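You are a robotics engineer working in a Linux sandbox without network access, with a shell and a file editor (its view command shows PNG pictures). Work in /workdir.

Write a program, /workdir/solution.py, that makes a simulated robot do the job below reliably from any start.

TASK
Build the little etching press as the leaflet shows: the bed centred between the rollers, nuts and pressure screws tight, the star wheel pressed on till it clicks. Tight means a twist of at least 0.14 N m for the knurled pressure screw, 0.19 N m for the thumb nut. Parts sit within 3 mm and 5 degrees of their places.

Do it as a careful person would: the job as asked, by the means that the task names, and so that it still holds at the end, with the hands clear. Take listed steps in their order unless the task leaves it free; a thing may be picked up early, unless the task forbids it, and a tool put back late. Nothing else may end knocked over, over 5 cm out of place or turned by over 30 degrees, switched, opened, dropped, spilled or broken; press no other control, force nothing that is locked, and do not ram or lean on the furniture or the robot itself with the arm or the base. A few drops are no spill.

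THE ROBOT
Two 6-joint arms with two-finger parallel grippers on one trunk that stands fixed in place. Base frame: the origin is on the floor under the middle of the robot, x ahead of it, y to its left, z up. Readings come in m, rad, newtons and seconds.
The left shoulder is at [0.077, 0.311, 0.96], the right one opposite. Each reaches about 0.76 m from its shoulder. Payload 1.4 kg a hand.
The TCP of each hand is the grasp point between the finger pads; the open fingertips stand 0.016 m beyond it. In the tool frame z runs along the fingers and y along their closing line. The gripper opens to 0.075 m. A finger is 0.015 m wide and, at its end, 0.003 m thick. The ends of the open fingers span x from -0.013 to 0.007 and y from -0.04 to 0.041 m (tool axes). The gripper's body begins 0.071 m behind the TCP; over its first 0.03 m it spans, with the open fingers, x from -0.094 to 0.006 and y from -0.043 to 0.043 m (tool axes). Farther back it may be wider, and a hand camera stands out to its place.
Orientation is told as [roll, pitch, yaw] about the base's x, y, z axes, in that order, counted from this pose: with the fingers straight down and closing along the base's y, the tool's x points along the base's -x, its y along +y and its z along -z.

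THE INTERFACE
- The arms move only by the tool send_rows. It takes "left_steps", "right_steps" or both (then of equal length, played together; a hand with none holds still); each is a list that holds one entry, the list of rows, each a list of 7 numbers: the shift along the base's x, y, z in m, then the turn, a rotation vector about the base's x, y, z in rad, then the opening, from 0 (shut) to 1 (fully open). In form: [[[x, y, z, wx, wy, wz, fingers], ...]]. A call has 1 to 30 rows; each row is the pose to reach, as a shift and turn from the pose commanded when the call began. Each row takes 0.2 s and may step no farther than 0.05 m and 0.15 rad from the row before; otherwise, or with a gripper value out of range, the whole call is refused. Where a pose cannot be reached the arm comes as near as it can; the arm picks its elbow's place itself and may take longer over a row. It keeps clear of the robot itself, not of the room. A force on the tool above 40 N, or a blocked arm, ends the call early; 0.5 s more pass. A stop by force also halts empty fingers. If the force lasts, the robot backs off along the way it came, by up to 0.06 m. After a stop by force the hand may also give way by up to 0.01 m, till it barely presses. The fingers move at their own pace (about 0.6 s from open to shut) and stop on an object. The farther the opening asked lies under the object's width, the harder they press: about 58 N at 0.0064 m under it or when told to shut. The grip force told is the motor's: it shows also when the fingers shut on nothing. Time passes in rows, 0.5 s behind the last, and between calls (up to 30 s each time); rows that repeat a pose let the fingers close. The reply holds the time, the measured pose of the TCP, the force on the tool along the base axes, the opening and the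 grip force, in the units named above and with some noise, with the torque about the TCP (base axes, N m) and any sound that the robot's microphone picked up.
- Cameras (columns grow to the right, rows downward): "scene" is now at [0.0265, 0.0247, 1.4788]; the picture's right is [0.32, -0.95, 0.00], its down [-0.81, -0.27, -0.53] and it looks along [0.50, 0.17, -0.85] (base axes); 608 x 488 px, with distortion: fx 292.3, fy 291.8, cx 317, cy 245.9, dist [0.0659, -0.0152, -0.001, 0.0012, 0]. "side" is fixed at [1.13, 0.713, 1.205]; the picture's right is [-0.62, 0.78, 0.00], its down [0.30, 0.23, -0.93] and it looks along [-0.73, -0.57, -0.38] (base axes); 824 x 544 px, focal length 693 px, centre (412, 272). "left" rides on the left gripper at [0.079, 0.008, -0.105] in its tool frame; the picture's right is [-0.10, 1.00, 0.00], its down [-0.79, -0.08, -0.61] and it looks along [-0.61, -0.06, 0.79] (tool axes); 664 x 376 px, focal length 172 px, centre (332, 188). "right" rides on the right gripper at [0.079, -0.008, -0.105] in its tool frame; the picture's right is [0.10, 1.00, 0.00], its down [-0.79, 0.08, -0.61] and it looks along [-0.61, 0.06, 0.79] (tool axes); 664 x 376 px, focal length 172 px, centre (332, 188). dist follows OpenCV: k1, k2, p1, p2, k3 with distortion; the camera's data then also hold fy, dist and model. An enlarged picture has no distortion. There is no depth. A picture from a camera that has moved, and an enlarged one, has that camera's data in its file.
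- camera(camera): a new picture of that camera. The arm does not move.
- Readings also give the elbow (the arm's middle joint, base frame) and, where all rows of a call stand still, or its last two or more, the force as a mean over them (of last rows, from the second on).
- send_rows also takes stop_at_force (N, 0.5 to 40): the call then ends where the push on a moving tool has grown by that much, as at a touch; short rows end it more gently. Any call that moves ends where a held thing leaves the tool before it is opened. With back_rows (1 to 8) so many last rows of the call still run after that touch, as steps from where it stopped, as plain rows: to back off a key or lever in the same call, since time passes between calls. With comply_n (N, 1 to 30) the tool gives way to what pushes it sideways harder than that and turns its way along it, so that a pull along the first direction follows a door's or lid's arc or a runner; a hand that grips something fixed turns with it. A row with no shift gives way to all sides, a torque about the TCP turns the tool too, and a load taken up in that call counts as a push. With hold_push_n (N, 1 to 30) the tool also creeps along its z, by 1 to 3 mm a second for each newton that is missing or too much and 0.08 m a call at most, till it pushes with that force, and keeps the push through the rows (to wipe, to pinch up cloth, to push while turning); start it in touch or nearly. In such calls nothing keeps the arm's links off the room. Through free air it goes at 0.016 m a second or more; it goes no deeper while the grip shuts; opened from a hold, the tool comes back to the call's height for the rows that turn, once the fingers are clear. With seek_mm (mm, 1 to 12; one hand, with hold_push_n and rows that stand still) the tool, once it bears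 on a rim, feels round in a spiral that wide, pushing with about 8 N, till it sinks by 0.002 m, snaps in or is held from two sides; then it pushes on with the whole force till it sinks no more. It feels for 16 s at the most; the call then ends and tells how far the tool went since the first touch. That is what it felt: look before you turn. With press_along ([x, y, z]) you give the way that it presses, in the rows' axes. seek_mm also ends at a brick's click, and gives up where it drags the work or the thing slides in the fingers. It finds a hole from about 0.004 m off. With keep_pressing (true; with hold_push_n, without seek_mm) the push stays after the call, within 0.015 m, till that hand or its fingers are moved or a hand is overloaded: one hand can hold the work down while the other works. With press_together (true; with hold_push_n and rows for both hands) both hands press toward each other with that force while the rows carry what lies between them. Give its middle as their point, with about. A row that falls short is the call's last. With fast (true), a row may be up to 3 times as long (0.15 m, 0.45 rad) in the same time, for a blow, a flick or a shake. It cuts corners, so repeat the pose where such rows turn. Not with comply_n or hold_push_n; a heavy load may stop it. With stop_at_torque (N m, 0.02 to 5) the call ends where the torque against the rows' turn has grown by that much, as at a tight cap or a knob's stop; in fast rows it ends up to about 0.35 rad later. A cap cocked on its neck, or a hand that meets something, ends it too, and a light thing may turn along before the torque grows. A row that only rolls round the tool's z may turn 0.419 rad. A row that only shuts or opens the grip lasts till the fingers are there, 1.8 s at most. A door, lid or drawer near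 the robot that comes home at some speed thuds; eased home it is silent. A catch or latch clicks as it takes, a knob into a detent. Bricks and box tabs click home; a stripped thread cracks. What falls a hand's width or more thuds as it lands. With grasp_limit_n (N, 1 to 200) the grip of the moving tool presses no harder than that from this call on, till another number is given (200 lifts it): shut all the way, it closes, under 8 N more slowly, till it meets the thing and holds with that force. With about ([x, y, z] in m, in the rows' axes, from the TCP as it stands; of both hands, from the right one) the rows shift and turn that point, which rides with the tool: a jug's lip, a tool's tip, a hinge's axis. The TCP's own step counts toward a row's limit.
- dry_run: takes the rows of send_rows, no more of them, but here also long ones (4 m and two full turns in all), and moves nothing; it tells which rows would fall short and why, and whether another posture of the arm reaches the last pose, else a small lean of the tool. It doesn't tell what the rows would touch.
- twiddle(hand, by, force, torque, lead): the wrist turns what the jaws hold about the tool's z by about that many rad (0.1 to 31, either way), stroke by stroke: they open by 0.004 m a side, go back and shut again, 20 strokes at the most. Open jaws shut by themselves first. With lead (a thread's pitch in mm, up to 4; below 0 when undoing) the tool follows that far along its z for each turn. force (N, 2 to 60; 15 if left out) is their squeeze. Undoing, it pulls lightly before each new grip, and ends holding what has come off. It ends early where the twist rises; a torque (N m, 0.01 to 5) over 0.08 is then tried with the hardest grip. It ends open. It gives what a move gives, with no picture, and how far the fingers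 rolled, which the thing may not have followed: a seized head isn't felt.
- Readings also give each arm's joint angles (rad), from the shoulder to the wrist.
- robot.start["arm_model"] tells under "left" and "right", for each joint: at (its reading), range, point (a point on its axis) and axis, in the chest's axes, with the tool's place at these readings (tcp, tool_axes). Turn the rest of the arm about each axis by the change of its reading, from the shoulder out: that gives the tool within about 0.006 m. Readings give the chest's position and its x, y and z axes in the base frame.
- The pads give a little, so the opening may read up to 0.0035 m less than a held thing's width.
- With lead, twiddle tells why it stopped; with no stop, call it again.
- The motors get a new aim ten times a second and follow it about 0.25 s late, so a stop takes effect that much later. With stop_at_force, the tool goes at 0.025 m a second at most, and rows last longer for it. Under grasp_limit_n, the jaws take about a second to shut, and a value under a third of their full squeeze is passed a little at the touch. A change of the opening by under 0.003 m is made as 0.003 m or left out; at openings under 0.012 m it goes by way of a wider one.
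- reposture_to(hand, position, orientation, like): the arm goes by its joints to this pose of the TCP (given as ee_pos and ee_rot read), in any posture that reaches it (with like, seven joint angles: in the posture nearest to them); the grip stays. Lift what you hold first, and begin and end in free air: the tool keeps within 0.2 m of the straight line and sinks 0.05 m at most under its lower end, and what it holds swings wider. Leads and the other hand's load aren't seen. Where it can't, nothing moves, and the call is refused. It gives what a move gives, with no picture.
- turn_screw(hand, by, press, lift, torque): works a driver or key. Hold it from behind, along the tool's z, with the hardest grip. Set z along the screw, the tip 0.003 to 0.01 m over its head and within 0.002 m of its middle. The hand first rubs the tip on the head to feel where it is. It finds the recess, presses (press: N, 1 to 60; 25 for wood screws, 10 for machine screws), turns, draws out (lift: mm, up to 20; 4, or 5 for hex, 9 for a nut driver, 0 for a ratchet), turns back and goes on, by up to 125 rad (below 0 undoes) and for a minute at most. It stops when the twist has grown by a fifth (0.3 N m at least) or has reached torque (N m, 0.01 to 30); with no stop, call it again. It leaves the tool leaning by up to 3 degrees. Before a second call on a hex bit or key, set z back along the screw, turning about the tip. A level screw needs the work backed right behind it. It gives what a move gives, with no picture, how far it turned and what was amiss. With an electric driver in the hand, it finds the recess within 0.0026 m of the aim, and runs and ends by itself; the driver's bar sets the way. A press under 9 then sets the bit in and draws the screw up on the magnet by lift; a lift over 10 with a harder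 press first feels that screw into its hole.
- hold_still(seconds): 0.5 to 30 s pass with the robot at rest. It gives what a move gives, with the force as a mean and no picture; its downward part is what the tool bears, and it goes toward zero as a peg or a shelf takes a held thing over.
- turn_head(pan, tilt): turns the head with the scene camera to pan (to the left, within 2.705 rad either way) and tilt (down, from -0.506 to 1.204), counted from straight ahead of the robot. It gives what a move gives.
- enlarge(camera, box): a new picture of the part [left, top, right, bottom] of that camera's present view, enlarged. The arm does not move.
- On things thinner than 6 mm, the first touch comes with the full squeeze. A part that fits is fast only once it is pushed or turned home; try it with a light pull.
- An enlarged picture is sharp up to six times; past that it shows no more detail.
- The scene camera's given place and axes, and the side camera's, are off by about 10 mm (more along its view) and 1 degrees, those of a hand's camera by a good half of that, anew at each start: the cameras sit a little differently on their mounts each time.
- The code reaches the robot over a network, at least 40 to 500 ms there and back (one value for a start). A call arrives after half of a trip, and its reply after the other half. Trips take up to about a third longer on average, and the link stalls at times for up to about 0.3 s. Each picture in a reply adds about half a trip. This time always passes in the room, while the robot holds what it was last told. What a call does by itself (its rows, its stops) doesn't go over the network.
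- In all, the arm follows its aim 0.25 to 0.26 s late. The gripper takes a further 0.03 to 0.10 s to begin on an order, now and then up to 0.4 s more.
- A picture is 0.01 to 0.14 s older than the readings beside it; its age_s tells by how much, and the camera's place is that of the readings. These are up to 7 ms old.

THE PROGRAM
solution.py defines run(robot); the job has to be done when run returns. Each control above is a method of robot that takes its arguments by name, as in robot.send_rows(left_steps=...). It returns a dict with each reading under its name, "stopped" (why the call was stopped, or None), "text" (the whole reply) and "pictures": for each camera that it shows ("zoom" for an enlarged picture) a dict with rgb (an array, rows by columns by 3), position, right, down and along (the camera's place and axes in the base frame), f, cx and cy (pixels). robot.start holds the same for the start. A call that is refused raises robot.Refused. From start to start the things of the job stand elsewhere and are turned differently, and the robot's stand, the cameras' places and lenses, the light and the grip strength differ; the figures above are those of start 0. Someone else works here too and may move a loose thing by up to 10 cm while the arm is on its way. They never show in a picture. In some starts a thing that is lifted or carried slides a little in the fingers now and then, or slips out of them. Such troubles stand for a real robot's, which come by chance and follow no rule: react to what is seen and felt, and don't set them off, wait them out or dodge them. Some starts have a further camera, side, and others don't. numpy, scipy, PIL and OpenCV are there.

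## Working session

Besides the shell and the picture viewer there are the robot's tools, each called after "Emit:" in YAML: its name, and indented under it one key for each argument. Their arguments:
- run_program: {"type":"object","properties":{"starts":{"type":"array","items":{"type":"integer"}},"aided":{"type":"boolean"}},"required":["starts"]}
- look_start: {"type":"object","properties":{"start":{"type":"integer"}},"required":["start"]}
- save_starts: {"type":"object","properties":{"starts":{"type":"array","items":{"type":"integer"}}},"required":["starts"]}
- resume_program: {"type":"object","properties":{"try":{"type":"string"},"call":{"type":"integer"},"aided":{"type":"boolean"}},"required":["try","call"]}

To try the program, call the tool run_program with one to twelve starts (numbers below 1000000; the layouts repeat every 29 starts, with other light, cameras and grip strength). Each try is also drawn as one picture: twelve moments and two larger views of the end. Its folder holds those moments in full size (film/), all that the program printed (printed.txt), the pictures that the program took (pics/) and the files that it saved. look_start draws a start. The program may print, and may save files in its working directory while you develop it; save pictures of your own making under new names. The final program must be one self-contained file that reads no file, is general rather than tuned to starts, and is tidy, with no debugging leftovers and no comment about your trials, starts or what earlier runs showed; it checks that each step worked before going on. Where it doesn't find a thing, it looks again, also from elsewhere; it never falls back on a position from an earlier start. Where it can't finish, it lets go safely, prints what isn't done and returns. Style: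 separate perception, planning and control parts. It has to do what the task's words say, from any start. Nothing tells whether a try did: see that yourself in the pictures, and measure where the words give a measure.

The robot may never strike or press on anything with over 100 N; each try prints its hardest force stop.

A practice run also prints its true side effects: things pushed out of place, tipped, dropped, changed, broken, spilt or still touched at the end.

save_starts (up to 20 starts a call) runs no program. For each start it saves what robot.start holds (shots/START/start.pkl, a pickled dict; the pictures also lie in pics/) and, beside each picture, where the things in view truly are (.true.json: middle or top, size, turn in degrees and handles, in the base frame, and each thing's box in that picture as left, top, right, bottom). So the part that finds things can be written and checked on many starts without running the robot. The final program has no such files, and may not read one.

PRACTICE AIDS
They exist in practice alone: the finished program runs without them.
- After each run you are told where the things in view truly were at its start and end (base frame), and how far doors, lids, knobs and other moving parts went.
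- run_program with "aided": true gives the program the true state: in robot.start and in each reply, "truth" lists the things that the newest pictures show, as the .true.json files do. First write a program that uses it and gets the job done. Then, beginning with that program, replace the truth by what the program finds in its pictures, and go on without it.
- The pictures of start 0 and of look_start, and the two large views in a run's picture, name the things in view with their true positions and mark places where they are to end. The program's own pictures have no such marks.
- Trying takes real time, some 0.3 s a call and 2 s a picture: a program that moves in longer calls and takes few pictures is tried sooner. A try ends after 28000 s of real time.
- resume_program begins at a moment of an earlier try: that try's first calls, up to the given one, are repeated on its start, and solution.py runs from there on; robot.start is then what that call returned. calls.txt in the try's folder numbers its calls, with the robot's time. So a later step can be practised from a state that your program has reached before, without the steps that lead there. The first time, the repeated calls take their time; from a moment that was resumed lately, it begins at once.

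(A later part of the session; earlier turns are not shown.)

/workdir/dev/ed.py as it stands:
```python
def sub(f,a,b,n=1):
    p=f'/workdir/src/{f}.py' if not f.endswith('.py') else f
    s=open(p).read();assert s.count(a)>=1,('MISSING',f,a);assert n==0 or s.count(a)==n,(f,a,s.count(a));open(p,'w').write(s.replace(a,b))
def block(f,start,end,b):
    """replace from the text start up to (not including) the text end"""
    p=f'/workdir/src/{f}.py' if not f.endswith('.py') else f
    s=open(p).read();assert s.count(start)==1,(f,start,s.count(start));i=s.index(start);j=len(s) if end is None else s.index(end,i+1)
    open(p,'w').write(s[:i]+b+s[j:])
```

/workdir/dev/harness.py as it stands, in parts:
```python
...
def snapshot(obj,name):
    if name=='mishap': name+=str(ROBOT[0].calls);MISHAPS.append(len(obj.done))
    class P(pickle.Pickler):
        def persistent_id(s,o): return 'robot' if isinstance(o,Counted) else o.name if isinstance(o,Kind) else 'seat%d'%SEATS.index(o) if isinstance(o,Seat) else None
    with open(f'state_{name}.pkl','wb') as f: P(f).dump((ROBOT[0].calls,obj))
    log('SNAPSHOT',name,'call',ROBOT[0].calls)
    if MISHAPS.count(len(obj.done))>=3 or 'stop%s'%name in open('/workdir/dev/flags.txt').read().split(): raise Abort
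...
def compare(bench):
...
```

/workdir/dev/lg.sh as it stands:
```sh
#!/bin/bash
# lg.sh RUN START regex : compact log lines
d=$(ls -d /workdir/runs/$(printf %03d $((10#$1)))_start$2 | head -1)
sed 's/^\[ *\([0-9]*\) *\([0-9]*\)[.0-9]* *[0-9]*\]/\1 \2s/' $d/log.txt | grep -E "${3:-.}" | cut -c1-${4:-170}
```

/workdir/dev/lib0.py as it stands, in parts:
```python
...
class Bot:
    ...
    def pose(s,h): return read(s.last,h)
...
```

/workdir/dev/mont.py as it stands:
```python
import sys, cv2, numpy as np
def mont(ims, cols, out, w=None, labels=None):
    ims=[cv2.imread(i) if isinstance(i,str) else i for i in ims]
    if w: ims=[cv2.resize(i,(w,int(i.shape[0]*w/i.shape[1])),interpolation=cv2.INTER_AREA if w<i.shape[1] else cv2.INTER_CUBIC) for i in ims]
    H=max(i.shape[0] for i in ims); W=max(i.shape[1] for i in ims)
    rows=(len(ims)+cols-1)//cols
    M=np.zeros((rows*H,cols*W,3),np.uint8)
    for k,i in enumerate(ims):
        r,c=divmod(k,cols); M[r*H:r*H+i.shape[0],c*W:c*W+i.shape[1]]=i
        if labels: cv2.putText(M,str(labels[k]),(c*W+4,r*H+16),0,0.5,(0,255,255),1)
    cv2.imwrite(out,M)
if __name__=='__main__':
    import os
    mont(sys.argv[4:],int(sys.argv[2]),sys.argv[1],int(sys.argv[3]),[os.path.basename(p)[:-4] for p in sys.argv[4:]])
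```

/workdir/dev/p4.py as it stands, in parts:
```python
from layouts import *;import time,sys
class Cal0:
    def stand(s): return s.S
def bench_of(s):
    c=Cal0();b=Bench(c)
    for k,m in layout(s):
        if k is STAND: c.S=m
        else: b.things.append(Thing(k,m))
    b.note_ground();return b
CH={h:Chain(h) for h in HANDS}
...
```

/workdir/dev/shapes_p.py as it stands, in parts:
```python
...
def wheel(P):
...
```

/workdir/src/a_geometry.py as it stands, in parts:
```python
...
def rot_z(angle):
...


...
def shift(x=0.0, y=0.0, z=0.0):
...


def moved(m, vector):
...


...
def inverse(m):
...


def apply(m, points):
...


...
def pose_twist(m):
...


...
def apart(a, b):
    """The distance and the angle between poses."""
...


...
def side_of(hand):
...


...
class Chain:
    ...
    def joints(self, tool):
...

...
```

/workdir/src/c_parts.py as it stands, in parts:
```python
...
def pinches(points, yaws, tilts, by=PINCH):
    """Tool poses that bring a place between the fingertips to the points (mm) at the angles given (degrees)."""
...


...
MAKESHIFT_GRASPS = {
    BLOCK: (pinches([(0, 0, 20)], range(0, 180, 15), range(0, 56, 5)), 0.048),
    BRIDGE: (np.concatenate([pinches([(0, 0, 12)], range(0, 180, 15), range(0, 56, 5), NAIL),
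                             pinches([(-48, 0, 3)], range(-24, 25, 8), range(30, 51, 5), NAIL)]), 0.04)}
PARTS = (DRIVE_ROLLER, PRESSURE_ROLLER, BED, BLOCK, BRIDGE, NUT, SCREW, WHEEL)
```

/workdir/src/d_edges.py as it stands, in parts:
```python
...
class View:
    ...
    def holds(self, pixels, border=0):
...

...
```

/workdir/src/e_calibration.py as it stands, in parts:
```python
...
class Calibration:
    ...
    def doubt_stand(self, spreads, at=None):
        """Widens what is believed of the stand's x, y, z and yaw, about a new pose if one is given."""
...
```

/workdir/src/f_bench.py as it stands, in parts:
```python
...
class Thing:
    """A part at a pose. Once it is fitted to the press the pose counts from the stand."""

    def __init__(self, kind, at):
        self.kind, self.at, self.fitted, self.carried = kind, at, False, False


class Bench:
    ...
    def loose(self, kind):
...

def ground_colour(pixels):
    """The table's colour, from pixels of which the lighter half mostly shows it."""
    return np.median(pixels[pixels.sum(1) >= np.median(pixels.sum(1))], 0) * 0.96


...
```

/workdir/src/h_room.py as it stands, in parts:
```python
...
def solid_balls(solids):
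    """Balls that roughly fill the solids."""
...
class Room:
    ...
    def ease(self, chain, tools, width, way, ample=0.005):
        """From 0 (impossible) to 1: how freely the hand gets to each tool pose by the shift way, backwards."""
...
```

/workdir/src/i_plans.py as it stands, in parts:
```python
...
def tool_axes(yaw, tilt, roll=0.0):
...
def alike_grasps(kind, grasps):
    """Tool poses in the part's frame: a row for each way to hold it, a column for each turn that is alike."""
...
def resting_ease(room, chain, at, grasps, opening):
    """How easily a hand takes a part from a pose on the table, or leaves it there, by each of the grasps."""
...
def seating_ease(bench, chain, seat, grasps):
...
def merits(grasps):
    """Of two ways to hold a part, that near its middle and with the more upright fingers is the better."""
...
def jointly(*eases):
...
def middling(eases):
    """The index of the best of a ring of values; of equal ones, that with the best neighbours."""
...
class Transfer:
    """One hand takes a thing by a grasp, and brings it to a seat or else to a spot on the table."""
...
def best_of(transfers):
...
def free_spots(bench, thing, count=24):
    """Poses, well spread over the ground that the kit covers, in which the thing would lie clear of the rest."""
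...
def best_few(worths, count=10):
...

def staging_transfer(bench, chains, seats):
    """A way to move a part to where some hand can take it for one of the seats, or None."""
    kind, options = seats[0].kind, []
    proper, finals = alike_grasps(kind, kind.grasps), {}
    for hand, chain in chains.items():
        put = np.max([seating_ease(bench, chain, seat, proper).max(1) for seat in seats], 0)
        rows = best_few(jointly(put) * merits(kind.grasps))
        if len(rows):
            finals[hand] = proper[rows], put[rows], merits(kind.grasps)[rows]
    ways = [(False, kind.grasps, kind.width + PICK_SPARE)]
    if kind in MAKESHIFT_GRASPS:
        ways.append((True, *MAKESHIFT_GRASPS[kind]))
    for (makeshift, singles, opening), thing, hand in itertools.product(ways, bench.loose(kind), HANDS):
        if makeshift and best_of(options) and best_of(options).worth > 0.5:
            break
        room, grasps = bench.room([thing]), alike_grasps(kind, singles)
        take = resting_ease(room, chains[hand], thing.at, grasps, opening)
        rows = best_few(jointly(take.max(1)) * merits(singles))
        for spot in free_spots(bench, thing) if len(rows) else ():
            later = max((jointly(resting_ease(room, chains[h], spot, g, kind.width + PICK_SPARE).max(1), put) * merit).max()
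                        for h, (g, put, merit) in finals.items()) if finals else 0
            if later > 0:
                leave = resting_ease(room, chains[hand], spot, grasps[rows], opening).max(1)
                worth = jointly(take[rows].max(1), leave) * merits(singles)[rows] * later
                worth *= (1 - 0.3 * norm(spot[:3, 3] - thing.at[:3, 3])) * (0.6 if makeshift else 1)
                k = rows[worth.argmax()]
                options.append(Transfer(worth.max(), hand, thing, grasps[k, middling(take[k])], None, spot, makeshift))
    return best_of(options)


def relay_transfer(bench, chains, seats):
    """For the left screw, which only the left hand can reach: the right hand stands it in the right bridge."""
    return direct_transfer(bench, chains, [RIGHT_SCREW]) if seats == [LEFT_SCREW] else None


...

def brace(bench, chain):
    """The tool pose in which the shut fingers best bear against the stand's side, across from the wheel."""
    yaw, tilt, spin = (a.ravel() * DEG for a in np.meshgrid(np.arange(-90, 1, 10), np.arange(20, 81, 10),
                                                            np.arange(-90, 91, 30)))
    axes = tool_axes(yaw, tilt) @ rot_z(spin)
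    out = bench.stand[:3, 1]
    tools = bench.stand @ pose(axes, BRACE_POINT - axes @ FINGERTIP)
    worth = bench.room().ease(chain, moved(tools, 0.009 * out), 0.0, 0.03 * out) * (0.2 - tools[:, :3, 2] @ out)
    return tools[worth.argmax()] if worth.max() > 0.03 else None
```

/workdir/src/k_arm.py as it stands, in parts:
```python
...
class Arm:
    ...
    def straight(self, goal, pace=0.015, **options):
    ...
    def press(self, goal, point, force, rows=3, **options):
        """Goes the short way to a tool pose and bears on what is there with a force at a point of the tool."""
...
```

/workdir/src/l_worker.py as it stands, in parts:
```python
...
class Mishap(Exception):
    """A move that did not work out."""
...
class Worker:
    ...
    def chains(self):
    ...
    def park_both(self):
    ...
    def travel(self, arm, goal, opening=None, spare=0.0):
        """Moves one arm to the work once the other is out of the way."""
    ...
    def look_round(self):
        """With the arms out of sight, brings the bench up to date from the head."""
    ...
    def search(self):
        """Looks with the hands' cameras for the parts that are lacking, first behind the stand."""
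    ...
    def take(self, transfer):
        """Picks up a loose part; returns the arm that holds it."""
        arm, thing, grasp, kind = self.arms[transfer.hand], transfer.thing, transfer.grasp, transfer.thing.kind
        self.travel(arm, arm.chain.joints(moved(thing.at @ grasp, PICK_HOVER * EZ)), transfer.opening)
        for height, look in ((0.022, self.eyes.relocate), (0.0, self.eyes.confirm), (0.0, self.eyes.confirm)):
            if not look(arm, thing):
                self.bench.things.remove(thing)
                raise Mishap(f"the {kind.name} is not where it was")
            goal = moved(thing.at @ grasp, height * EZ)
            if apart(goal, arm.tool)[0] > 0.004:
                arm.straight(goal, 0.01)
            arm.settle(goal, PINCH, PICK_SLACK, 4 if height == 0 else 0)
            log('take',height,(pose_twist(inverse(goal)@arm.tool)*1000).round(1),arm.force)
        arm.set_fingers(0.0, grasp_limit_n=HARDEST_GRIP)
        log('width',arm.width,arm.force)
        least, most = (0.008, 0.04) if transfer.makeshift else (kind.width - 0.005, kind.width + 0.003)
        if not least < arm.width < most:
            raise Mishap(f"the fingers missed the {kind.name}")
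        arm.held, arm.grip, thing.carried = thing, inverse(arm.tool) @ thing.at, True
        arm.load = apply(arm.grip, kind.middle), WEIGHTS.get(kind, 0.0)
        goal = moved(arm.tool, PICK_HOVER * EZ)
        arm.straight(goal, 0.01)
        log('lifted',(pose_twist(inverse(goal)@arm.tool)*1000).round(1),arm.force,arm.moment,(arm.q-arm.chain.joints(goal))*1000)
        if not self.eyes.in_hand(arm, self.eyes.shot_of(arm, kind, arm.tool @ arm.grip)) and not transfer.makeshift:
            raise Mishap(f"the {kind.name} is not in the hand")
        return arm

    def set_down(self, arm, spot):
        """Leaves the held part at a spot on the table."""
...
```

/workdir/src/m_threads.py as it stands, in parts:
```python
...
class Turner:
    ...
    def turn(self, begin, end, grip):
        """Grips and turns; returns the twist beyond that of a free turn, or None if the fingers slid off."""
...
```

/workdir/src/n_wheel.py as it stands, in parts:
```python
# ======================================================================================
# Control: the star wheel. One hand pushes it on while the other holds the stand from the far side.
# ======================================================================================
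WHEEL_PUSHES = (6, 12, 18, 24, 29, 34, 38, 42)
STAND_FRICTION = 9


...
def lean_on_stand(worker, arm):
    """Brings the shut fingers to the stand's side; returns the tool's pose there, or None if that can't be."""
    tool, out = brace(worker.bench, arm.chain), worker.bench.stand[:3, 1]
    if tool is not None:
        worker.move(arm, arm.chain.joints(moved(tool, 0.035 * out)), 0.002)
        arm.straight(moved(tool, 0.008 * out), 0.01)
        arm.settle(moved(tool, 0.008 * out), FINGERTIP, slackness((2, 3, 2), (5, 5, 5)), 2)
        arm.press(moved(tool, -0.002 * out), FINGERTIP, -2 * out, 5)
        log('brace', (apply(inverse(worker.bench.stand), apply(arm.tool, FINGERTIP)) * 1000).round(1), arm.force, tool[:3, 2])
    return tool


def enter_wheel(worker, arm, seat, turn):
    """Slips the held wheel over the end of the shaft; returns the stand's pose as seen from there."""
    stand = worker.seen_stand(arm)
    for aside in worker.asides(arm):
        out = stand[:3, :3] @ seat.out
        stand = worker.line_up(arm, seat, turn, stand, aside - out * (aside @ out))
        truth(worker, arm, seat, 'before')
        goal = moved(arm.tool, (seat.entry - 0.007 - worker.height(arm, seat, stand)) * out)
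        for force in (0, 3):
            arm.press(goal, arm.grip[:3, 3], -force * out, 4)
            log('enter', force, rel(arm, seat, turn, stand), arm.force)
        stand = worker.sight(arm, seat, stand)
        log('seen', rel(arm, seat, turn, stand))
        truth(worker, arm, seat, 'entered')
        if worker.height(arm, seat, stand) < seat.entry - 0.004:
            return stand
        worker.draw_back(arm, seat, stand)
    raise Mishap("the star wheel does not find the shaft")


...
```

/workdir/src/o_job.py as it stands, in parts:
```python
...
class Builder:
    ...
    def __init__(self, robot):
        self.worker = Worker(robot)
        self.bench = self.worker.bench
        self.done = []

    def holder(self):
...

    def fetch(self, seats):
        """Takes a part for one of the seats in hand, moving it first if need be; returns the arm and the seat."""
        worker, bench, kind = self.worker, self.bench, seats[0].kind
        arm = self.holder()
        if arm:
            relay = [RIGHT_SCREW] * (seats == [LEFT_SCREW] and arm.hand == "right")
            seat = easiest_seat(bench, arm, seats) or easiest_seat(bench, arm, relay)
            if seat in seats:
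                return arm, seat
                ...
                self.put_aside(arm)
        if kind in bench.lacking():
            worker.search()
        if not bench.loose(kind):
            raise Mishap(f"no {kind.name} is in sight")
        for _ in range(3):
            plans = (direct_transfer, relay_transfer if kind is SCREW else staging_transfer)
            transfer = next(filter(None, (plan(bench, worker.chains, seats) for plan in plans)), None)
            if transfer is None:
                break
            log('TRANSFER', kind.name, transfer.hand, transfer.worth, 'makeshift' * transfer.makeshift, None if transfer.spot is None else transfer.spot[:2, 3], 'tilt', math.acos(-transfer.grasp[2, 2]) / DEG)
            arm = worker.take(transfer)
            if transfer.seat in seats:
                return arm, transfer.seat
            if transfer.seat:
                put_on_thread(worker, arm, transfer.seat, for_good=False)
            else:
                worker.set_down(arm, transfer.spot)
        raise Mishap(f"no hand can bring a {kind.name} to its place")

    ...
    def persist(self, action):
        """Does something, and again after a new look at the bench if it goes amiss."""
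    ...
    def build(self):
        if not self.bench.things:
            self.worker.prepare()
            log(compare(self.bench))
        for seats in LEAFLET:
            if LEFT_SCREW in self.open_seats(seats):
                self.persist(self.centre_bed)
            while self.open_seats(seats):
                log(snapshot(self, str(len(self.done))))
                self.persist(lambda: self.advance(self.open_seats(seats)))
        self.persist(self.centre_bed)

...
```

```bash
cd /workdir/dev; grep -n "def doubt_stand" -A14 ../src/e_calibration.py; python - <<'E'
from ed import *
sub('f_bench','''    def __init__(self, kind, at):
        self.kind, self.at, self.fitted, self.carried = kind, at, False, False
''','''    def __init__(self, kind, at, fitted=False):
        self.kind, self.at, self.fitted, self.carried = kind, at, fitted, False
''')
sub('f_bench','''def ground_colour(''','''class Sketch(Bench):
    """A bench as it might be."""
    stand = None

    def __init__(self, stand, things):
        super().__init__(None)
        self.stand, self.things = stand, things


def ground_colour(''')
sub('c_parts','''    BRIDGE: (np.concatenate([pinches([(0, 0, 12)], range(0, 180, 15), range(0, 56, 5), NAIL),''',
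'''    BRIDGE: (np.concatenate([pinches([(0, 0, 12)], range(0, 180, 6), (0, 15, 30, 40, 45, 50, 54), NAIL),''')
sub('c_parts','''range(-24, 25, 8), range(30, 51, 5), NAIL)''','''range(-24, 25, 8), (30, 40, 45, 50), NAIL)''')
sub('c_parts','''range(0, 180, 15), range(0, 56, 5)), 0.048)''','''range(0, 180, 10), (0, 15, 30, 40, 45, 50, 55)), 0.048)''')
block('i_plans','def staging_transfer','def relay_transfer','''def holds(kind):
    """The ways to take a part from the table: whether only makeshift, the grasps, and the fingers' opening."""
    proper = [(False, kind.grasps, kind.width + PICK_SPARE)]
    return proper + [(True, *MAKESHIFT_GRASPS[kind])] if kind in MAKESHIFT_GRASPS else proper


def staging_transfer(bench, chains, seats, things=None, later=None):
    """A way to move a part to where, on the bench as it is later, some hand can take it for a seat; or None."""
    kind, options, later = seats[0].kind, [], later or bench
    proper, finals = alike_grasps(kind, kind.grasps), {}
    for chain in chains.values():
        put = np.max([seating_ease(later, chain, seat, proper).max(1) for seat in seats], 0)
        rows = best_few(jointly(put) * merits(kind.grasps))
        if len(rows):
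            finals[chain] = proper[rows], put[rows], merits(kind.grasps)[rows]

    def promise(thing, spot):
        room, opening = later.room([thing]), kind.width + PICK_SPARE
        return max(((jointly(resting_ease(room, chain, spot, grasps, opening).max(1), put) * merit).max()
                    for chain, (grasps, put, merit) in finals.items()), default=0)

    for (makeshift, singles, opening), thing, hand in itertools.product(holds(kind), things or bench.loose(kind), HANDS):
        if makeshift and best_of(options) and best_of(options).worth > 0.5:
            break
        room, grasps = bench.room([thing]), alike_grasps(kind, singles)
        take = resting_ease(room, chains[hand], thing.at, grasps, opening)
        rows = best_few(jointly(take.max(1)) * merits(singles))
        for spot in free_spots(bench, thing) if len(rows) else ():
            leave = resting_ease(room, chains[hand], spot, grasps[rows], opening).max(1)
            worth = jointly(take[rows].max(1), leave) * merits(singles)[rows] * (0.6 if makeshift else 1)
            if worth.max() > 0:
                k = rows[worth.argmax()]
                worth = worth.max() * promise(thing, spot) * (1 - 0.3 * apart(spot, thing.at)[0])
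                options.append(Transfer(worth, hand, thing, grasps[k, middling(take[k])], None, spot, makeshift))
    return best_of(options)


def foreseen(bench, kind, stand):
    """The bench as it will be, with the stand at a pose, when it is a kind's turn."""
    earlier = PARTS[:PARTS.index(kind)]
    fitted = [Thing(seat.kind, seat.at, True) for seats in LEAFLET for seat in seats if seat.kind in earlier]
    return Sketch(stand, [t for t in bench.things if t.kind not in earlier] + fitted)


def taking_ease(room, chains, thing):
    return max(resting_ease(room, chain, thing.at, alike_grasps(thing.kind, singles), opening).max()
               for chain in chains.values() for _, singles, opening in holds(thing.kind))


def hemmed_in(bench, chains, thing):
    """Whether it is the press that keeps the hands from a loose part."""
    free = taking_ease(bench.room([thing, STAND] + bench.fitted()), chains, thing)
    return taking_ease(bench.room([thing]), chains, thing) < min(0.7 * free, 0.35)


def roomier_stand(bench, chains, thing):
    """The nearest pose to either side in which the stand lets a hand at a loose part."""
    balls, others = solid_balls(STAND.solids), bench.room([STAND] + bench.fitted())
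    stands = [bench.stand @ shift(y=y / 100) for y in range(-10, 11) if abs(y) > 1]
    stands = [bench.stand] + [at for at in stands if others.gap(apply(at, balls[:, :3]), balls[:, 3]) > 0.003]
    return max(stands, key=lambda at: min(taking_ease(Sketch(at, bench.things).room([thing]), chains, thing), 0.45)
               - apart(at, bench.stand)[0])


''')
block('i_plans','def brace(',None,'''def brace(bench, chain):
    """The tool pose in which the shut fingers best bear against the hand's own side of the stand, or None."""
    yaw, tilt, spin = (a.ravel() * DEG for a in np.meshgrid(np.arange(-90, 1, 10), np.arange(20, 81, 10),
                                                            np.arange(-90, 91, 30)))
    side = side_of(chain.hand)
    axes, out = tool_axes(side * yaw, tilt) @ rot_z(spin), side * bench.stand[:3, 1]
    tools = bench.stand @ pose(axes, BRACE_POINT * [1, side, 1] - axes @ FINGERTIP)
    worth = bench.room().ease(chain, moved(tools, 0.009 * out), 0.0, 0.03 * out) * (0.2 - tools[:, :3, 2] @ out)
    return tools[worth.argmax()] if worth.max() > 0.03 else None
''')
sub('n_wheel','''    tool, out = brace(worker.bench, arm.chain), worker.bench.stand[:3, 1]
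''','''    tool, out = brace(worker.bench, arm.chain), side_of(arm.hand) * worker.bench.stand[:3, 1]
''')
sub('n_wheel','''# Control: the star wheel. One hand pushes it on while the other holds the stand from the far side.''','''# Control: pushing. One hand pushes the star wheel on while the other holds the stand from the far side.''')
sub('n_wheel','''STAND_FRICTION = 9
''','''STAND_FRICTION, FLEX_A_NEWTON = 9, 0.0005
''')
sub('n_wheel','''def enter_wheel(''','''def slide_stand(worker, goal):
    """Slides the stand sideways to a pose, bit by bit and with no more force than that takes."""
    stand = worker.bench.stand
    way = apply(inverse(stand), goal[:3, 3])[1]
    if abs(way) < 0.005:
        return
    arm, along = worker.arms["left" if way < 0 else "right"], np.sign(way) * stand[:3, 1]
    worker.park_both()
    tool, force, gone = lean_on_stand(worker, arm), 5, 0.0
    if tool is None:
        raise Mishap("no hand can slide the stand")
    while gone - FLEX_A_NEWTON * force < abs(way) - 0.002 and force < 30:
        arm.press(moved(tool, (gone + 0.005) * along), FINGERTIP, force * along)
        step = (apply(arm.tool, FINGERTIP) - apply(tool, FINGERTIP)) @ along - gone
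        gone, force = gone + step, force + 1.5 * (step < 0.003) - 1.0 * (step > 0.008)
        log('slide', force, (apply(inverse(stand), apply(arm.tool, FINGERTIP)) * 1000).round(1), arm.force)
    gone -= FLEX_A_NEWTON * force
    arm.press(moved(tool, gone * along), FINGERTIP, np.zeros(3))
    arm.straight(moved(tool, (gone - 0.035) * along), 0.012)
    worker.calibration.doubt_stand([0.005, 0.005, 0, 0.04], moved(stand, gone * along))
    worker.look_round()
    log('slid', way, (pose_twist(inverse(stand) @ worker.bench.stand) * 1000).round(1))


def enter_wheel(''')
sub('o_job','''        self.done = []
''','''        self.done, self.home = [], None
''')
sub('o_job','''    def fetch(self''','''    def make_room(self):
        """Brings out the parts that the press will hem in, with the stand slid aside meanwhile if need be."""
        worker, bench = self.worker, self.bench
        for kind in (BLOCK, BRIDGE, NUT, WHEEL):
            seats, later = [s for group in LEAFLET for s in group if s.kind is kind], foreseen(bench, kind, self.home)
            for thing in bench.loose(kind):
                if hemmed_in(later, worker.chains, thing):
                    log('HEMMED', kind.name, thing.at[:2, 3])
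                    slide_stand(worker, roomier_stand(bench, worker.chains, thing))
                    transfer = thing in bench.things and staging_transfer(bench, worker.chains, seats, [thing], later)
                    if not transfer:
                        raise Mishap(f"no hand gets at the {kind.name}")
                    worker.set_down(worker.take(transfer), transfer.spot)
        if apart(bench.stand, self.home)[0] > 0.03:
            slide_stand(worker, self.home)

    def fetch(self''')
sub('o_job','''            if transfer is None:
                break
            log('TRANSFER', kind.name, transfer.hand, transfer.worth, 'makeshift' * transfer.makeshift, None if transfer.spot is None else transfer.spot[:2, 3], 'tilt', math.acos(-transfer.grasp[2, 2]) / DEG)
''','''            if transfer is None:
                self.make_room()
                continue
''')
sub('l_worker','''        self.travel(arm, arm.chain.joints(moved(thing.at @ grasp, PICK_HOVER * EZ)), transfer.opening)
''','''        log('TRANSFER', kind.name, transfer.hand, transfer.worth, 'makeshift' * transfer.makeshift, None if transfer.spot is None else transfer.spot[:2, 3], 'tilt', math.acos(-transfer.grasp[2, 2]) / DEG)
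        self.travel(arm, arm.chain.joints(moved(thing.at @ grasp, PICK_HOVER * EZ)), transfer.opening)
''')
sub('o_job','''            log(compare(self.bench))
''','''            log(compare(self.bench))
            self.worker.search()
            self.home = self.bench.stand
            log(snapshot(self, 'room'))
        if not self.done:
            with contextlib.suppress(Mishap):
                self.persist(self.make_room)
''')
E
cat > p10.py <<'E'
from p4 import *
for s in map(int,sys.argv[1:]):
    b=bench_of(s);home=b.stand;t0=time.time()
    for kind in (BLOCK,BRIDGE,NUT,WHEEL):
        seats=[x for g in LEAFLET for x in g if x.kind is kind];later=foreseen(b,kind,home)
        for th in b.loose(kind):
            if hemmed_in(later,CH,th):
                b.calibration.S=roomier_stand(b,CH,th);t=staging_transfer(b,CH,seats,[th],later)
                print(s,kind.name,th.at[:2,3].round(2),'later %.2f'%taking_ease(later.room([th]),CH,th),'shift %.3f'%(inverse(home)@b.stand)[1,3],t and (t.hand,round(t.worth,2),t.spot[:2,3]),[brace(b,c) is not None for c in CH.values()],'%.0fs'%(time.time()-t0))
E
(python p10.py $(seq 0 14) > /tmp/p4a.txt 2>&1 &  python p10.py $(seq 15 28) > /tmp/p4b.txt 2>&1; wait; cat /tmp/p4a.txt /tmp/p4b.txt | cut -c1-230)
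```

```text
46:    def doubt_stand(self, spreads, at=None):
47-        """Widens what is believed of the stand's x, y, z and yaw, about a new pose if one is given."""
48-        slot = self.SLOTS["stand"]
49-        if at is not None:
50-            self.state[slot] = np.r_[at[:3, 3], wrap(yaw_of(at), math.pi)]
51-        self.covariance[slot, slot] += variances(spreads)
52-
53-    def pin_stand(self):
54-        """Takes the stand's present pose as the frame that all later errors are counted in."""
55-        slot, p = self.SLOTS["stand"], self.covariance
56-        self.covariance = p - p[:, slot] @ np.linalg.pinv(p[slot, slot]) @ p[slot]
57-
58-    def foresee(self, predict, play, state=None):
59-        """The pose in a camera's frame that predict makes of the state, its slopes and its covariance."""
60-        state = self.state if state is None else state
5 bridge [0.69 0.2 ] later 0.00 shift -0.020 ('left', np.float64(0.5), array([4.60000000e-01, 3.33066907e-16])) [True, True] 4s
21 bridge [0.73 0.06] later 0.00 shift -0.050 ('left', np.float64(0.23), array([ 0.38, -0.04])) [True, True] 2s
22 bearing block [0.65 0.09] later 0.00 shift 0.000 ('left', np.float64(0.44), array([0.32, 0.1 ])) [True, True] 5s
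```

```bash
cd /workdir/dev; echo "released" > flags.txt; python -c "import harness"
```

```text
(no output)
```

Emit:
run_program:
  starts: [5,21,22,8,20,23]
  aided: true

```text
start 5: the program ran to its end; ended at 2590 s after 1645 calls; force stops 1, the hardest at 40 N; side effects: mp screw1 is still touched; picture: runs/041_start5/film.png
truly, at the start (base frame, m): press stand middle [0.544, 0.152, 0.825], turned -88.0 degrees; long drive roller middle [0.451, 0.44, 0.765], turned 15.0 degrees; short pressure roller middle [0.526, 0.459, 0.765], turned 176.0 degrees; press bed middle [0.542, 0.292, 0.751], turned -88.0 degrees; bearing block middle [0.378, -0.008, 0.754], turned 40.0 degrees; bridge middle [0.358, 0.377, 0.748], turned 18.0 degrees; bearing block middle [0.683, -0.039, 0.754], turned -37.0 degrees; bridge middle [0.686, 0.204, 0.748], turned 1.0 degrees; knurled pressure screw middle [0.713, -0.156, 0.768], turned -69.0 degrees; thumb nut middle [0.404, -0.098, 0.747], turned -101.0 degrees; thumb nut middle [0.559, -0.17, 0.747], turned -74.0 degrees; knurled pressure screw middle [0.734, -0.212, 0.768], turned -69.0 degrees; thumb nut middle [0.544, -0.257, 0.747], turned -67.0 degrees; thumb nut middle [0.601, -0.258, 0.747], turned -67.0 degrees; star wheel middle [0.55, -0.038, 0.754], turned -159.0 degrees; roller cradle middle [0.488, 0.456, 0.747], turned -85.0 degrees
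truly, at the end (base frame, m): press stand middle [0.545, 0.155, 0.825], turned -88.0 degrees; long drive roller middle [0.545, 0.142, 0.812], turned 2.0 degrees; short pressure roller middle [0.544, 0.155, 0.854], turned 2.0 degrees; press bed middle [0.543, 0.155, 0.841], turned -88.0 degrees; bearing block middle [0.542, 0.214, 0.874], turned 92.0 degrees; bridge middle [0.542, 0.214, 0.898], turned 92.0 degrees; bearing block middle [0.547, 0.097, 0.874], turned -88.0 degrees; bridge middle [0.546, 0.097, 0.898], turned 92.0 degrees; knurled pressure screw middle [0.542, 0.214, 0.914], turned -12.0 degrees; thumb nut middle [0.586, 0.216, 0.909], turned -39.0 degrees; thumb nut middle [0.591, 0.098, 0.909], turned -42.0 degrees; knurled pressure screw middle [0.546, 0.097, 0.914], turned -32.0 degrees; thumb nut middle [0.503, 0.094, 0.909], turned -52.0 degrees; thumb nut middle [0.498, 0.212, 0.909], turned -26.0 degrees; star wheel middle [0.55, -0.038, 0.754], turned -159.0 degrees; leaflet middle [0.862, 0.104, 0.873], turned -86.0 degrees
trouble: the bridge did not stay where it was put
trouble: the pressure screw does not get tight
trouble: the pressure screw does not get tight

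start 21: the program ran to its end; ended at 2006 s after 1213 calls; force stops 0; side effects: none; picture: runs/041_start21/film.png
truly, at the start (base frame, m): press stand middle [0.548, 0.043, 0.825], turned -86.0 degrees; long drive roller middle [0.466, 0.344, 0.765], turned -6.0 degrees; short pressure roller middle [0.542, 0.335, 0.765], turned 155.0 degrees; press bed middle [0.543, 0.19, 0.751], turned -86.0 degrees; bearing block middle [0.495, -0.411, 0.754], turned -115.0 degrees; bridge middle [0.535, 0.517, 0.748], turned 135.0 degrees; bearing block middle [0.394, 0.137, 0.754], turned 37.0 degrees; bridge middle [0.728, 0.064, 0.748], turned 170.0 degrees; knurled pressure screw middle [0.696, -0.281, 0.768], turned -88.0 degrees; thumb nut middle [0.395, -0.208, 0.747], turned -52.0 degrees; thumb nut middle [0.444, -0.225, 0.747], turned -83.0 degrees; knurled pressure screw middle [0.698, -0.341, 0.768], turned -88.0 degrees; thumb nut middle [0.413, -0.354, 0.747], turned 29.0 degrees; thumb nut middle [0.483, -0.362, 0.747], turned 51.0 degrees; star wheel middle [0.642, -0.143, 0.754], turned -26.0 degrees; roller cradle middle [0.506, 0.345, 0.747], turned -106.0 degrees
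truly, at the end (base frame, m): press stand middle [0.55, 0.053, 0.825], turned -87.0 degrees; long drive roller middle [0.55, 0.042, 0.812], turned 3.0 degrees; short pressure roller middle [0.55, 0.053, 0.854], turned 3.0 degrees; press bed middle [0.55, 0.054, 0.841], turned -87.0 degrees; bearing block middle [0.552, -0.006, 0.874], turned -87.0 degrees; bridge middle [0.553, -0.006, 0.898], turned 94.0 degrees; bearing block middle [0.546, 0.112, 0.874], turned 93.0 degrees; bridge middle [0.547, 0.112, 0.898], turned 93.0 degrees; knurled pressure screw middle [0.547, 0.112, 0.914], turned -36.0 degrees; thumb nut middle [0.591, 0.114, 0.909], turned 3.0 degrees; thumb nut middle [0.596, -0.004, 0.909], turned -46.0 degrees; knurled pressure screw middle [0.553, -0.006, 0.914], turned -44.0 degrees; thumb nut middle [0.509, -0.008, 0.909], turned 38.0 degrees; thumb nut middle [0.503, 0.11, 0.909], turned 45.0 degrees; star wheel middle [0.554, -0.031, 0.812], turned -177.0 degrees; roller cradle middle [0.505, 0.346, 0.747], turned -106.0 degrees
trouble: the left arm was stopped on its way: stopped in row 5 (left hand): the held thing left the tool; the commanded pose is now the measured one
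the press is built

start 22: the program ran to its end; ended at 2130 s after 1165 calls; force stops 0; side effects: none; picture: runs/041_start22/film.png
truly, at the start (base frame, m): press stand middle [0.497, 0.091, 0.825], turned -84.0 degrees; long drive roller middle [0.417, 0.406, 0.765], turned 46.0 degrees; short pressure roller middle [0.472, 0.46, 0.765], turned -154.0 degrees; press bed middle [0.472, 0.26, 0.751], turned -90.0 degrees; bearing block middle [0.651, 0.092, 0.754], turned 98.0 degrees; bridge middle [0.595, 0.369, 0.748], turned -61.0 degrees; bearing block middle [0.331, 0.161, 0.754], turned 164.0 degrees; bridge middle [0.664, 0.29, 0.748], turned -83.0 degrees; knurled pressure screw middle [0.52, -0.269, 0.768], turned -57.0 degrees; thumb nut middle [0.354, -0.186, 0.747], turned -75.0 degrees; thumb nut middle [0.343, -0.107, 0.747], turned -74.0 degrees; knurled pressure screw middle [0.553, -0.32, 0.768], turned -57.0 degrees; thumb nut middle [0.328, -0.29, 0.747], turned -108.0 degrees; thumb nut middle [0.429, -0.31, 0.747], turned -112.0 degrees; star wheel middle [0.569, -0.135, 0.754], turned -41.0 degrees; screw holder middle [0.536, -0.294, 0.75], turned -57.0 degrees
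truly, at the end (base frame, m): press stand middle [0.497, 0.091, 0.825], turned -85.0 degrees; long drive roller middle [0.498, 0.081, 0.812], turned 5.0 degrees; short pressure roller middle [0.497, 0.092, 0.854], turned 5.0 degrees; press bed middle [0.496, 0.092, 0.841], turned -85.0 degrees; bearing block middle [0.502, 0.033, 0.874], turned 95.0 degrees; bridge middle [0.492, 0.15, 0.898], turned -84.0 degrees; bearing block middle [0.492, 0.15, 0.874], turned 95.0 degrees; bridge middle [0.502, 0.032, 0.898], turned -85.0 degrees; knurled pressure screw middle [0.492, 0.15, 0.914], turned -1.0 degrees; thumb nut middle [0.546, 0.037, 0.909], turned -18.0 degrees; thumb nut middle [0.535, 0.154, 0.909], turned -49.0 degrees; knurled pressure screw middle [0.502, 0.032, 0.914], turned -1.0 degrees; thumb nut middle [0.447, 0.146, 0.909], turned -44.0 degrees; thumb nut middle [0.459, 0.029, 0.909], turned -103.0 degrees; star wheel middle [0.504, 0.008, 0.812], turned -175.0 degrees; roller cradle middle [0.441, 0.437, 0.747], turned -55.0 degrees
the press is built

start 8: the program ran to its end; ended at 2442 s after 1402 calls; force stops 0; side effects: mp screw0 is still touched; picture: runs/041_start8/film.png
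truly, at the start (base frame, m): press stand middle [0.5, -0.031, 0.825], turned -92.0 degrees; long drive roller middle [0.375, 0.349, 0.765], turned -20.0 degrees; short pressure roller middle [0.446, 0.322, 0.765], turned 141.0 degrees; press bed middle [0.447, 0.137, 0.751], turned -97.0 degrees; bearing block middle [0.337, 0.014, 0.754], turned 77.0 degrees; bridge middle [0.564, 0.447, 0.748], turned -25.0 degrees; bearing block middle [0.328, -0.225, 0.754], turned -1.0 degrees; bridge middle [0.632, 0.16, 0.748], turned -154.0 degrees; knurled pressure screw middle [0.548, -0.365, 0.768], turned -77.0 degrees; thumb nut middle [0.391, -0.338, 0.747], turned 110.0 degrees; thumb nut middle [0.441, -0.328, 0.747], turned -96.0 degrees; knurled pressure screw middle [0.562, -0.423, 0.768], turned -77.0 degrees; thumb nut middle [0.448, -0.448, 0.747], turned -58.0 degrees; thumb nut middle [0.355, -0.395, 0.747], turned -98.0 degrees; star wheel middle [0.491, -0.204, 0.754], turned -46.0 degrees; roller cradle middle [0.413, 0.341, 0.747], turned -120.0 degrees
truly, at the end (base frame, m): press stand middle [0.5, -0.032, 0.825], turned -92.0 degrees; long drive roller middle [0.499, -0.043, 0.812], turned -2.0 degrees; short pressure roller middle [0.5, -0.032, 0.854], turned -2.0 degrees; press bed middle [0.5, -0.032, 0.841], turned -92.0 degrees; bearing block middle [0.502, 0.027, 0.874], turned 88.0 degrees; bridge middle [0.503, 0.027, 0.898], turned -92.0 degrees; bearing block middle [0.498, -0.09, 0.874], turned -92.0 degrees; bridge middle [0.497, -0.091, 0.898], turned -92.0 degrees; knurled pressure screw middle [0.497, -0.091, 0.914], turned -36.0 degrees; thumb nut middle [0.546, 0.026, 0.909], turned 124.0 degrees; thumb nut middle [0.454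, -0.089, 0.909], turned -139.0 degrees; knurled pressure screw middle [0.503, 0.027, 0.914], turned -23.0 degrees; thumb nut middle [0.458, 0.029, 0.909], turned 2.0 degrees; thumb nut middle [0.542, -0.092, 0.909], turned -98.0 degrees; star wheel middle [0.491, -0.204, 0.754], turned -46.0 degrees; leaflet middle [0.806, -0.095, 0.873], turned -95.0 degrees
trouble: the thumb nut is not where it was
trouble: the pressure screw does not get tight
trouble: the pressure screw does not get tight

start 20: the program ran to its end; ended at 446 s after 213 calls; force stops 0; side effects: none; picture: runs/041_start20/film.png
truly, at the start (base frame, m): press stand middle [0.421, 0.146, 0.825], turned -89.0 degrees; long drive roller middle [0.29, 0.453, 0.765], turned -2.0 degrees; short pressure roller middle [0.367, 0.448, 0.765], turned 158.0 degrees; press bed middle [0.404, 0.3, 0.751], turned -89.0 degrees; bearing block middle [0.693, -0.208, 0.754], turned 144.0 degrees; bridge middle [0.592, 0.6, 0.748], turned -162.0 degrees; bearing block middle [0.539, -0.086, 0.754], turned 90.0 degrees; bridge middle [0.604, 0.182, 0.748], turned 66.0 degrees; knurled pressure screw middle [0.457, -0.206, 0.768], turned -79.0 degrees; thumb nut middle [0.263, -0.11, 0.747], turned -99.0 degrees; thumb nut middle [0.372, -0.165, 0.747], turned 73.0 degrees; knurled pressure screw middle [0.469, -0.264, 0.768], turned -79.0 degrees; thumb nut middle [0.309, -0.25, 0.747], turned -116.0 degrees; thumb nut middle [0.273, -0.196, 0.747], turned -108.0 degrees; star wheel middle [0.395, -0.043, 0.754], turned -54.0 degrees; roller cradle middle [0.33, 0.457, 0.747], turned -103.0 degrees
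truly, at the end (base frame, m): press stand middle [0.421, 0.146, 0.825], turned -89.0 degrees; long drive roller middle [0.422, 0.134, 0.812], turned 1.0 degrees; short pressure roller middle [0.367, 0.448, 0.765], turned 165.0 degrees; press bed middle [0.417, 0.145, 0.841], turned 91.0 degrees; bearing block middle [0.693, -0.208, 0.754], turned 144.0 degrees; bridge middle [0.592, 0.6, 0.748], turned -162.0 degrees; bridge middle [0.604, 0.182, 0.748], turned 66.0 degrees; knurled pressure screw middle [0.457, -0.206, 0.768], turned -79.0 degrees; thumb nut middle [0.263, -0.11, 0.747], turned -99.0 degrees; thumb nut middle [0.372, -0.165, 0.747], turned 73.0 degrees; knurled pressure screw middle [0.469, -0.264, 0.768], turned -79.0 degrees; thumb nut middle [0.309, -0.25, 0.747], turned -116.0 degrees; thumb nut middle [0.273, -0.196, 0.747], turned -108.0 degrees; star wheel middle [0.395, -0.043, 0.754], turned -54.0 degrees; roller cradle middle [0.329, 0.457, 0.747], turned -103.0 degrees
trouble: the bed is not in the hand
trouble: no bed is in sight

start 23: the program ran to its end; ended at 857 s after 434 calls; force stops 0; side effects: none; picture: runs/041_start23/film.png
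truly, at the start (base frame, m): press stand middle [0.52, 0.131, 0.825], turned -88.0 degrees; long drive roller middle [0.427, 0.497, 0.765], turned 10.0 degrees; short pressure roller middle [0.503, 0.508, 0.765], turned 171.0 degrees; press bed middle [0.604, 0.311, 0.751], turned -88.0 degrees; bearing block middle [0.384, 0.0, 0.754], turned -39.0 degrees; bridge middle [0.621, 0.613, 0.748], turned 41.0 degrees; bearing block middle [0.514, 0.025, 0.754], turned -96.0 degrees; bridge middle [0.611, 0.449, 0.748], turned -97.0 degrees; knurled pressure screw middle [0.605, -0.223, 0.768], turned -101.0 degrees; thumb nut middle [0.438, -0.064, 0.747], turned 168.0 degrees; thumb nut middle [0.427, -0.165, 0.747], turned -54.0 degrees; knurled pressure screw middle [0.594, -0.282, 0.768], turned -101.0 degrees; thumb nut middle [0.443, -0.279, 0.747], turned -123.0 degrees; thumb nut middle [0.509, -0.258, 0.747], turned -108.0 degrees; star wheel middle [0.635, -0.09, 0.754], turned -62.0 degrees; roller cradle middle [0.465, 0.508, 0.747], turned -90.0 degrees
truly, at the end (base frame, m): press stand middle [0.52, 0.131, 0.825], turned -88.0 degrees; long drive roller middle [0.52, 0.119, 0.812], turned 2.0 degrees; short pressure roller middle [0.52, 0.131, 0.854], turned 2.0 degrees; press bed middle [0.521, 0.132, 0.841], turned -88.0 degrees; bearing block middle [0.351, -0.085, 0.755], turned -52.0 degrees; bridge middle [0.621, 0.613, 0.748], turned 41.0 degrees; bearing block middle [0.518, 0.19, 0.874], turned -88.0 degrees; bridge middle [0.611, 0.449, 0.748], turned -97.0 degrees; knurled pressure screw middle [0.605, -0.223, 0.768], turned -101.0 degrees; thumb nut middle [0.438, -0.064, 0.747], turned 168.0 degrees; thumb nut middle [0.427, -0.165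, 0.747], turned -54.0 degrees; knurled pressure screw middle [0.594, -0.282, 0.768], turned -101.0 degrees; thumb nut middle [0.443, -0.279, 0.747], turned -123.0 degrees; thumb nut middle [0.509, -0.258, 0.747], turned -108.0 degrees; star wheel middle [0.635, -0.09, 0.754], turned -62.0 degrees; roller cradle middle [0.465, 0.509, 0.747], turned -90.0 degrees
trouble: the bearing block is not where it was
trouble: the bearing block is not where it was
trouble: the bearing block is not where it was
```

```bash
cd /workdir/dev; ./lg.sh 41 5 'stroke|height|DONE|MISHAP|STOP' 130 | tail -32 | cut -c1-90 | paste - - | column -t -s$'\t' | cut -c1-170; echo; ./lg.sh 41 8 'stroke|height|DONE|MISHAP|STOP' 130 | tail -32 | head -12;  echo; ./lg.sh 41 20 'TRANSFER|MISHAP|STOP|line|lower|bed|dip|TEXT|width' 150 | tail -22
```

```text
1088 1974s height [-3.8, -2.5, 1.2]
1093 1985s STOP stopped in row 12 (right hand): the held thing left the tool; the commanded pose is now the measured one
1107 2001s height [-4.0, -2.6, 1.2]
1126 2031s height [-4.1, -2.7, 1.2]
1132 2043s STOP stopped in row 12 (right hand): the held thing left the tool; the commanded pose is now the measured one
1147 2061s height [-3.9, -2.5, 1.2]
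1153 2073s STOP stopped in row 12 (right hand): the held thing left the tool; the commanded pose is now the measured one
1168 2091s height [-4.1, -2.7, 1.1]
1173 2102s STOP stopped in row 12 (right hand): the held thing left the tool; the commanded pose is now the measured one
1188 2120s height [-3.9, -2.5, 1.2]
1206 2148s height [-4.0, -2.6, 1.1]
1211 2159s STOP stopped in row 12 (right hand): the held thing left the tool; the commanded pose is now the measured one

119 184s width 0.009 [-0.3, -0.4, -0.2]
121 186s close 64 left bed 0.74 n1043 f284 [0.1, -0.7, 0.1, -0.1, -8.6, 5.6]
125 196s close 66 left bed 0.44 n1036 f283 None
125 196s MISHAP the bed is not in the hand
126 196s close 67 left bed 0.47 n1051 f285 None
127 199s MOVED press bed [417.0, 145.0, 841.0, 91.0]
140 224s lying 71 right bed 0.28 e-41 f384 [576.6, 223.8, 741.9] 161.8
149 254s lying 72 right bed 0.37 e-16 f310 [578.4, 206.1, 741.2] 0.7
166 310s lying 73 left bed 0.40 e-23 f338 [170.9, -26.1, 741.3] 89.3
166 310s lying 74 left bed 0.59 e25 f338 [415.0, 144.7, 742.8] 0.6
169 321s lying 75 right bed 0.70 e53 f343 [172.4, 56.1, 742.1] 89.4
169 321s lying 76 right bed 0.63 e36 f343 [415.2, 143.1, 742.7] 0.5
170 321s lying 77 right bed 0.28 e-67 f362 [161.8, 62.5, 742.0] -114.9
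170 321s MISHAP no bed is in sight
183 348s lying 80 right bed 0.28 e-36 f387 [591.8, 224.8, 741.2] 167.0
192 378s lying 81 right bed 0.44 e-1 f310 [480.8, 180.9, 741.5] 91.5
203 416s lying 82 left bed 0.00 e-0 f387 [430.8, 162.5, 741.8] 162.6
209 434s lying 83 left bed 0.60 e27 f338 [415.2, 144.8, 742.9] 0.6
212 444s lying 84 right bed 0.69 e53 f342 [172.7, 56.2, 741.8] 89.4
212 444s lying 85 right bed 0.62 e33 f342 [415.7, 143.1, 742.4] 0.5
213 444s lying 86 right bed 0.35 e-56 f362 [172.8, 60.5, 741.7] 89.4
213 444s MISHAP no bed is in sightbash: column: command not found
```

```bash
cd /workdir/dev; ./lg.sh 41 8 'close|stroke|height|DONE|seen|felt|pull|TRUTH' 130 | awk '$1>1040 && $1<1090' | tail -22; ./lg.sh 41 23 'TRANSFER|MISHAP|STOP|lying|down|TEXT|width' 150 | awk '$1>300' | tail -22; cat ovm.py
```

```text
1044 1895s close 385 right pressure screw 0.88 n241 f497 [0.1, -0.4, 0.2, 0.5, 6.7, -0.0]
1050 1907s close 387 right pressure screw 0.85 n227 f472 [-3.9, -2.8, -0.2, -3.2, 2.5, -0.0]
1050 1907s close 388 right  0.81 n348 f472 [0.0, 0.3, 0.0, 2.2, -0.5, 1.5]
1050 1907s height [-3.9, -2.8, 2.3]
1053 1912s close 389 right pressure screw 0.89 n247 f504 [4.4, -2.8, -0.3, -0.1, 4.6, -0.0]
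1061 1927s close 391 right pressure screw 0.89 n224 f459 [-3.8, -2.8, -0.2, -3.2, 3.4, 0.0]
1061 1927s close 392 right  0.81 n359 f459 [0.2, 0.4, -0.1, 2.8, -1.4, 1.7]
1061 1927s height [-3.9, -2.8, 1.9]
1064 1933s close 393 right pressure screw 0.88 n244 f500 [4.2, -2.5, -0.3, 2.4, 5.0, 0.0]
1068 1942s close 394 right pressure screw 0.87 n238 f492 [0.2, -0.3, 0.4, 2.1, 3.6, 0.0]
1072 1951s close 395 right pressure screw 0.86 n229 f480 [-4.2, 2.0, -0.1, 2.8, -2.0, 0.0]
1084 1966s stroke right 93.805 -46.195 50.000
1088 1974s close 398 right pressure screw 0.84 n222 f451 [-3.7, -2.4, 0.2, -2.1, 2.7, -0.0]
1088 1974s close 399 right  0.81 n318 f451 [0.2, 0.3, -0.0, 1.9, -1.6, 2.1]
1088 1974s height [-3.8, -2.5, 1.2]
390 722s lying 171 scene bearing block 0.34 e-24 f1812 [611.5, 603.0, 738.9] 135.6
391 722s lying 172 scene screw holder 0.94 e130 f1799 [603.8, -253.8, 738.7] 79.0
402 759s lying 173 left bearing block 0.41 e-6 f352 [440.3, -52.9, 739.4] 122.9
405 770s lying 174 right bearing block 0.49 e6 f336 [427.4, -155.3, 739.4] 143.6
408 781s lying 175 left bearing block 0.35 e-30 f373 [437.3, -154.9, 739.0] 66.0
408 781s lying 176 left bearing block 0.39 e-13 f373 [517.2, -250.5, 739.2] 43.9
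408 781s lying 177 left bearing block 0.37 e-13 f373 [445.9, -273.1, 738.9] 147.6
411 791s lying 178 right bearing block 0.29 e-42 f308 [440.6, -283.6, 738.8] 148.2
411 791s lying 179 right bearing block 0.36 e-20 f308 [504.4, -268.0, 738.4] 15.6
422 822s lying 180 left bearing block 0.64 e36 f296 [358.1, -86.0, 740.0] 40.0
422 822s lying 181 left bearing block 0.45 e0 f296 [441.9, -279.6, 738.5] 100.6
422 822s lying 182 left bearing block 0.42 e-5 f296 [427.0, -162.3, 740.3] 44.5
422 822s lying 183 left bearing block 0.43 e-3 f296 [436.3, -70.3, 738.4] 110.3
422 822s lying 184 left bearing block 0.40 e-8 f296 [503.4, -255.7, 738.2] 63.5
423 822s lying 185 left bearing block 0.49 e27 f983 [357.2, -86.3, 741.7] 39.2
426 832s lying 186 right bearing block 0.57 e24 f283 [356.1, -86.0, 739.1] 45.9
426 832s lying 187 right bearing block 0.38 e-11 f283 [432.7, -70.4, 739.0] 103.1
426 832s lying 188 right bearing block 0.46 e1 f283 [424.2, -162.7, 738.5] 54.5
427 832s lying 189 right bearing block 0.48 e21 f1034 [355.7, -85.9, 739.6] 45.6
430 843s lying 190 left bearing block 0.62 e26 f322 [410.8, 142.5, 739.4] 91.4
434 857s lying 191 right bearing block 0.38 e-9 f315 [463.8, 528.2, 738.6] 14.2
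434 857s MISHAP no bearing block is in sight
import sys,glob
from mont import mont
fs=[];lab=[]
for a in sys.argv[3:]:
    r,s,i=a.split(':');d=glob.glob(f'/workdir/runs/{int(r):03d}_start{s}')[0];fs.append(f'{d}/ov/{int(i):04d}.jpg');lab.append(a)
mont(fs,int(sys.argv[1]),'/workdir/dev/v/a.png',int(sys.argv[2]),lab)
```

```bash
cd /workdir/dev; ./lg.sh 41 23 'TRANSFER|MISHAP|STOP|down|TEXT|width|lying.*right bear' 130 | awk '$1>270' | head -12;  python ovm.py 3 520 41:20:64 41:20:66 41:8:398 41:8:393 41:23:189 41:23:185
```

```text
272 456s width 0.022 [0.7, -0.8, -0.7]
306 522s lying 133 right bearing block 0.38 e-11 f334 [427.2, -155.8, 739.1] 144.6
312 545s lying 137 right bearing block 0.34 e-25 f326 [446.5, -288.1, 740.1] 80.3
312 545s lying 138 right bearing block 0.44 e-2 f326 [503.8, -268.2, 738.6] 3.9
312 545s lying 139 right bearing block 0.43 e-4 f326 [430.5, -181.9, 738.5] 78.7
320 565s lying 143 right bearing block 0.47 e3 f580 [603.9, 579.5, 738.7] 136.7
326 581s TRANSFER bearing block right 0.594  None tilt 50.000
330 594s lying 147 right bearing block 0.53 e37 f564 [352.9, -87.7, 738.3] 40.5
330 594s MISHAP the bearing block is not where it was
356 646s lying 157 right bearing block 0.41 e-5 f335 [427.3, -155.5, 739.0] 140.6
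362 667s lying 161 right bearing block 0.30 e-35 f318 [452.6, -286.4, 739.5] 144.1
362 667s lying 162 right bearing block 0.35 e-20 f318 [506.2, -268.4, 738.7] 90.3
```

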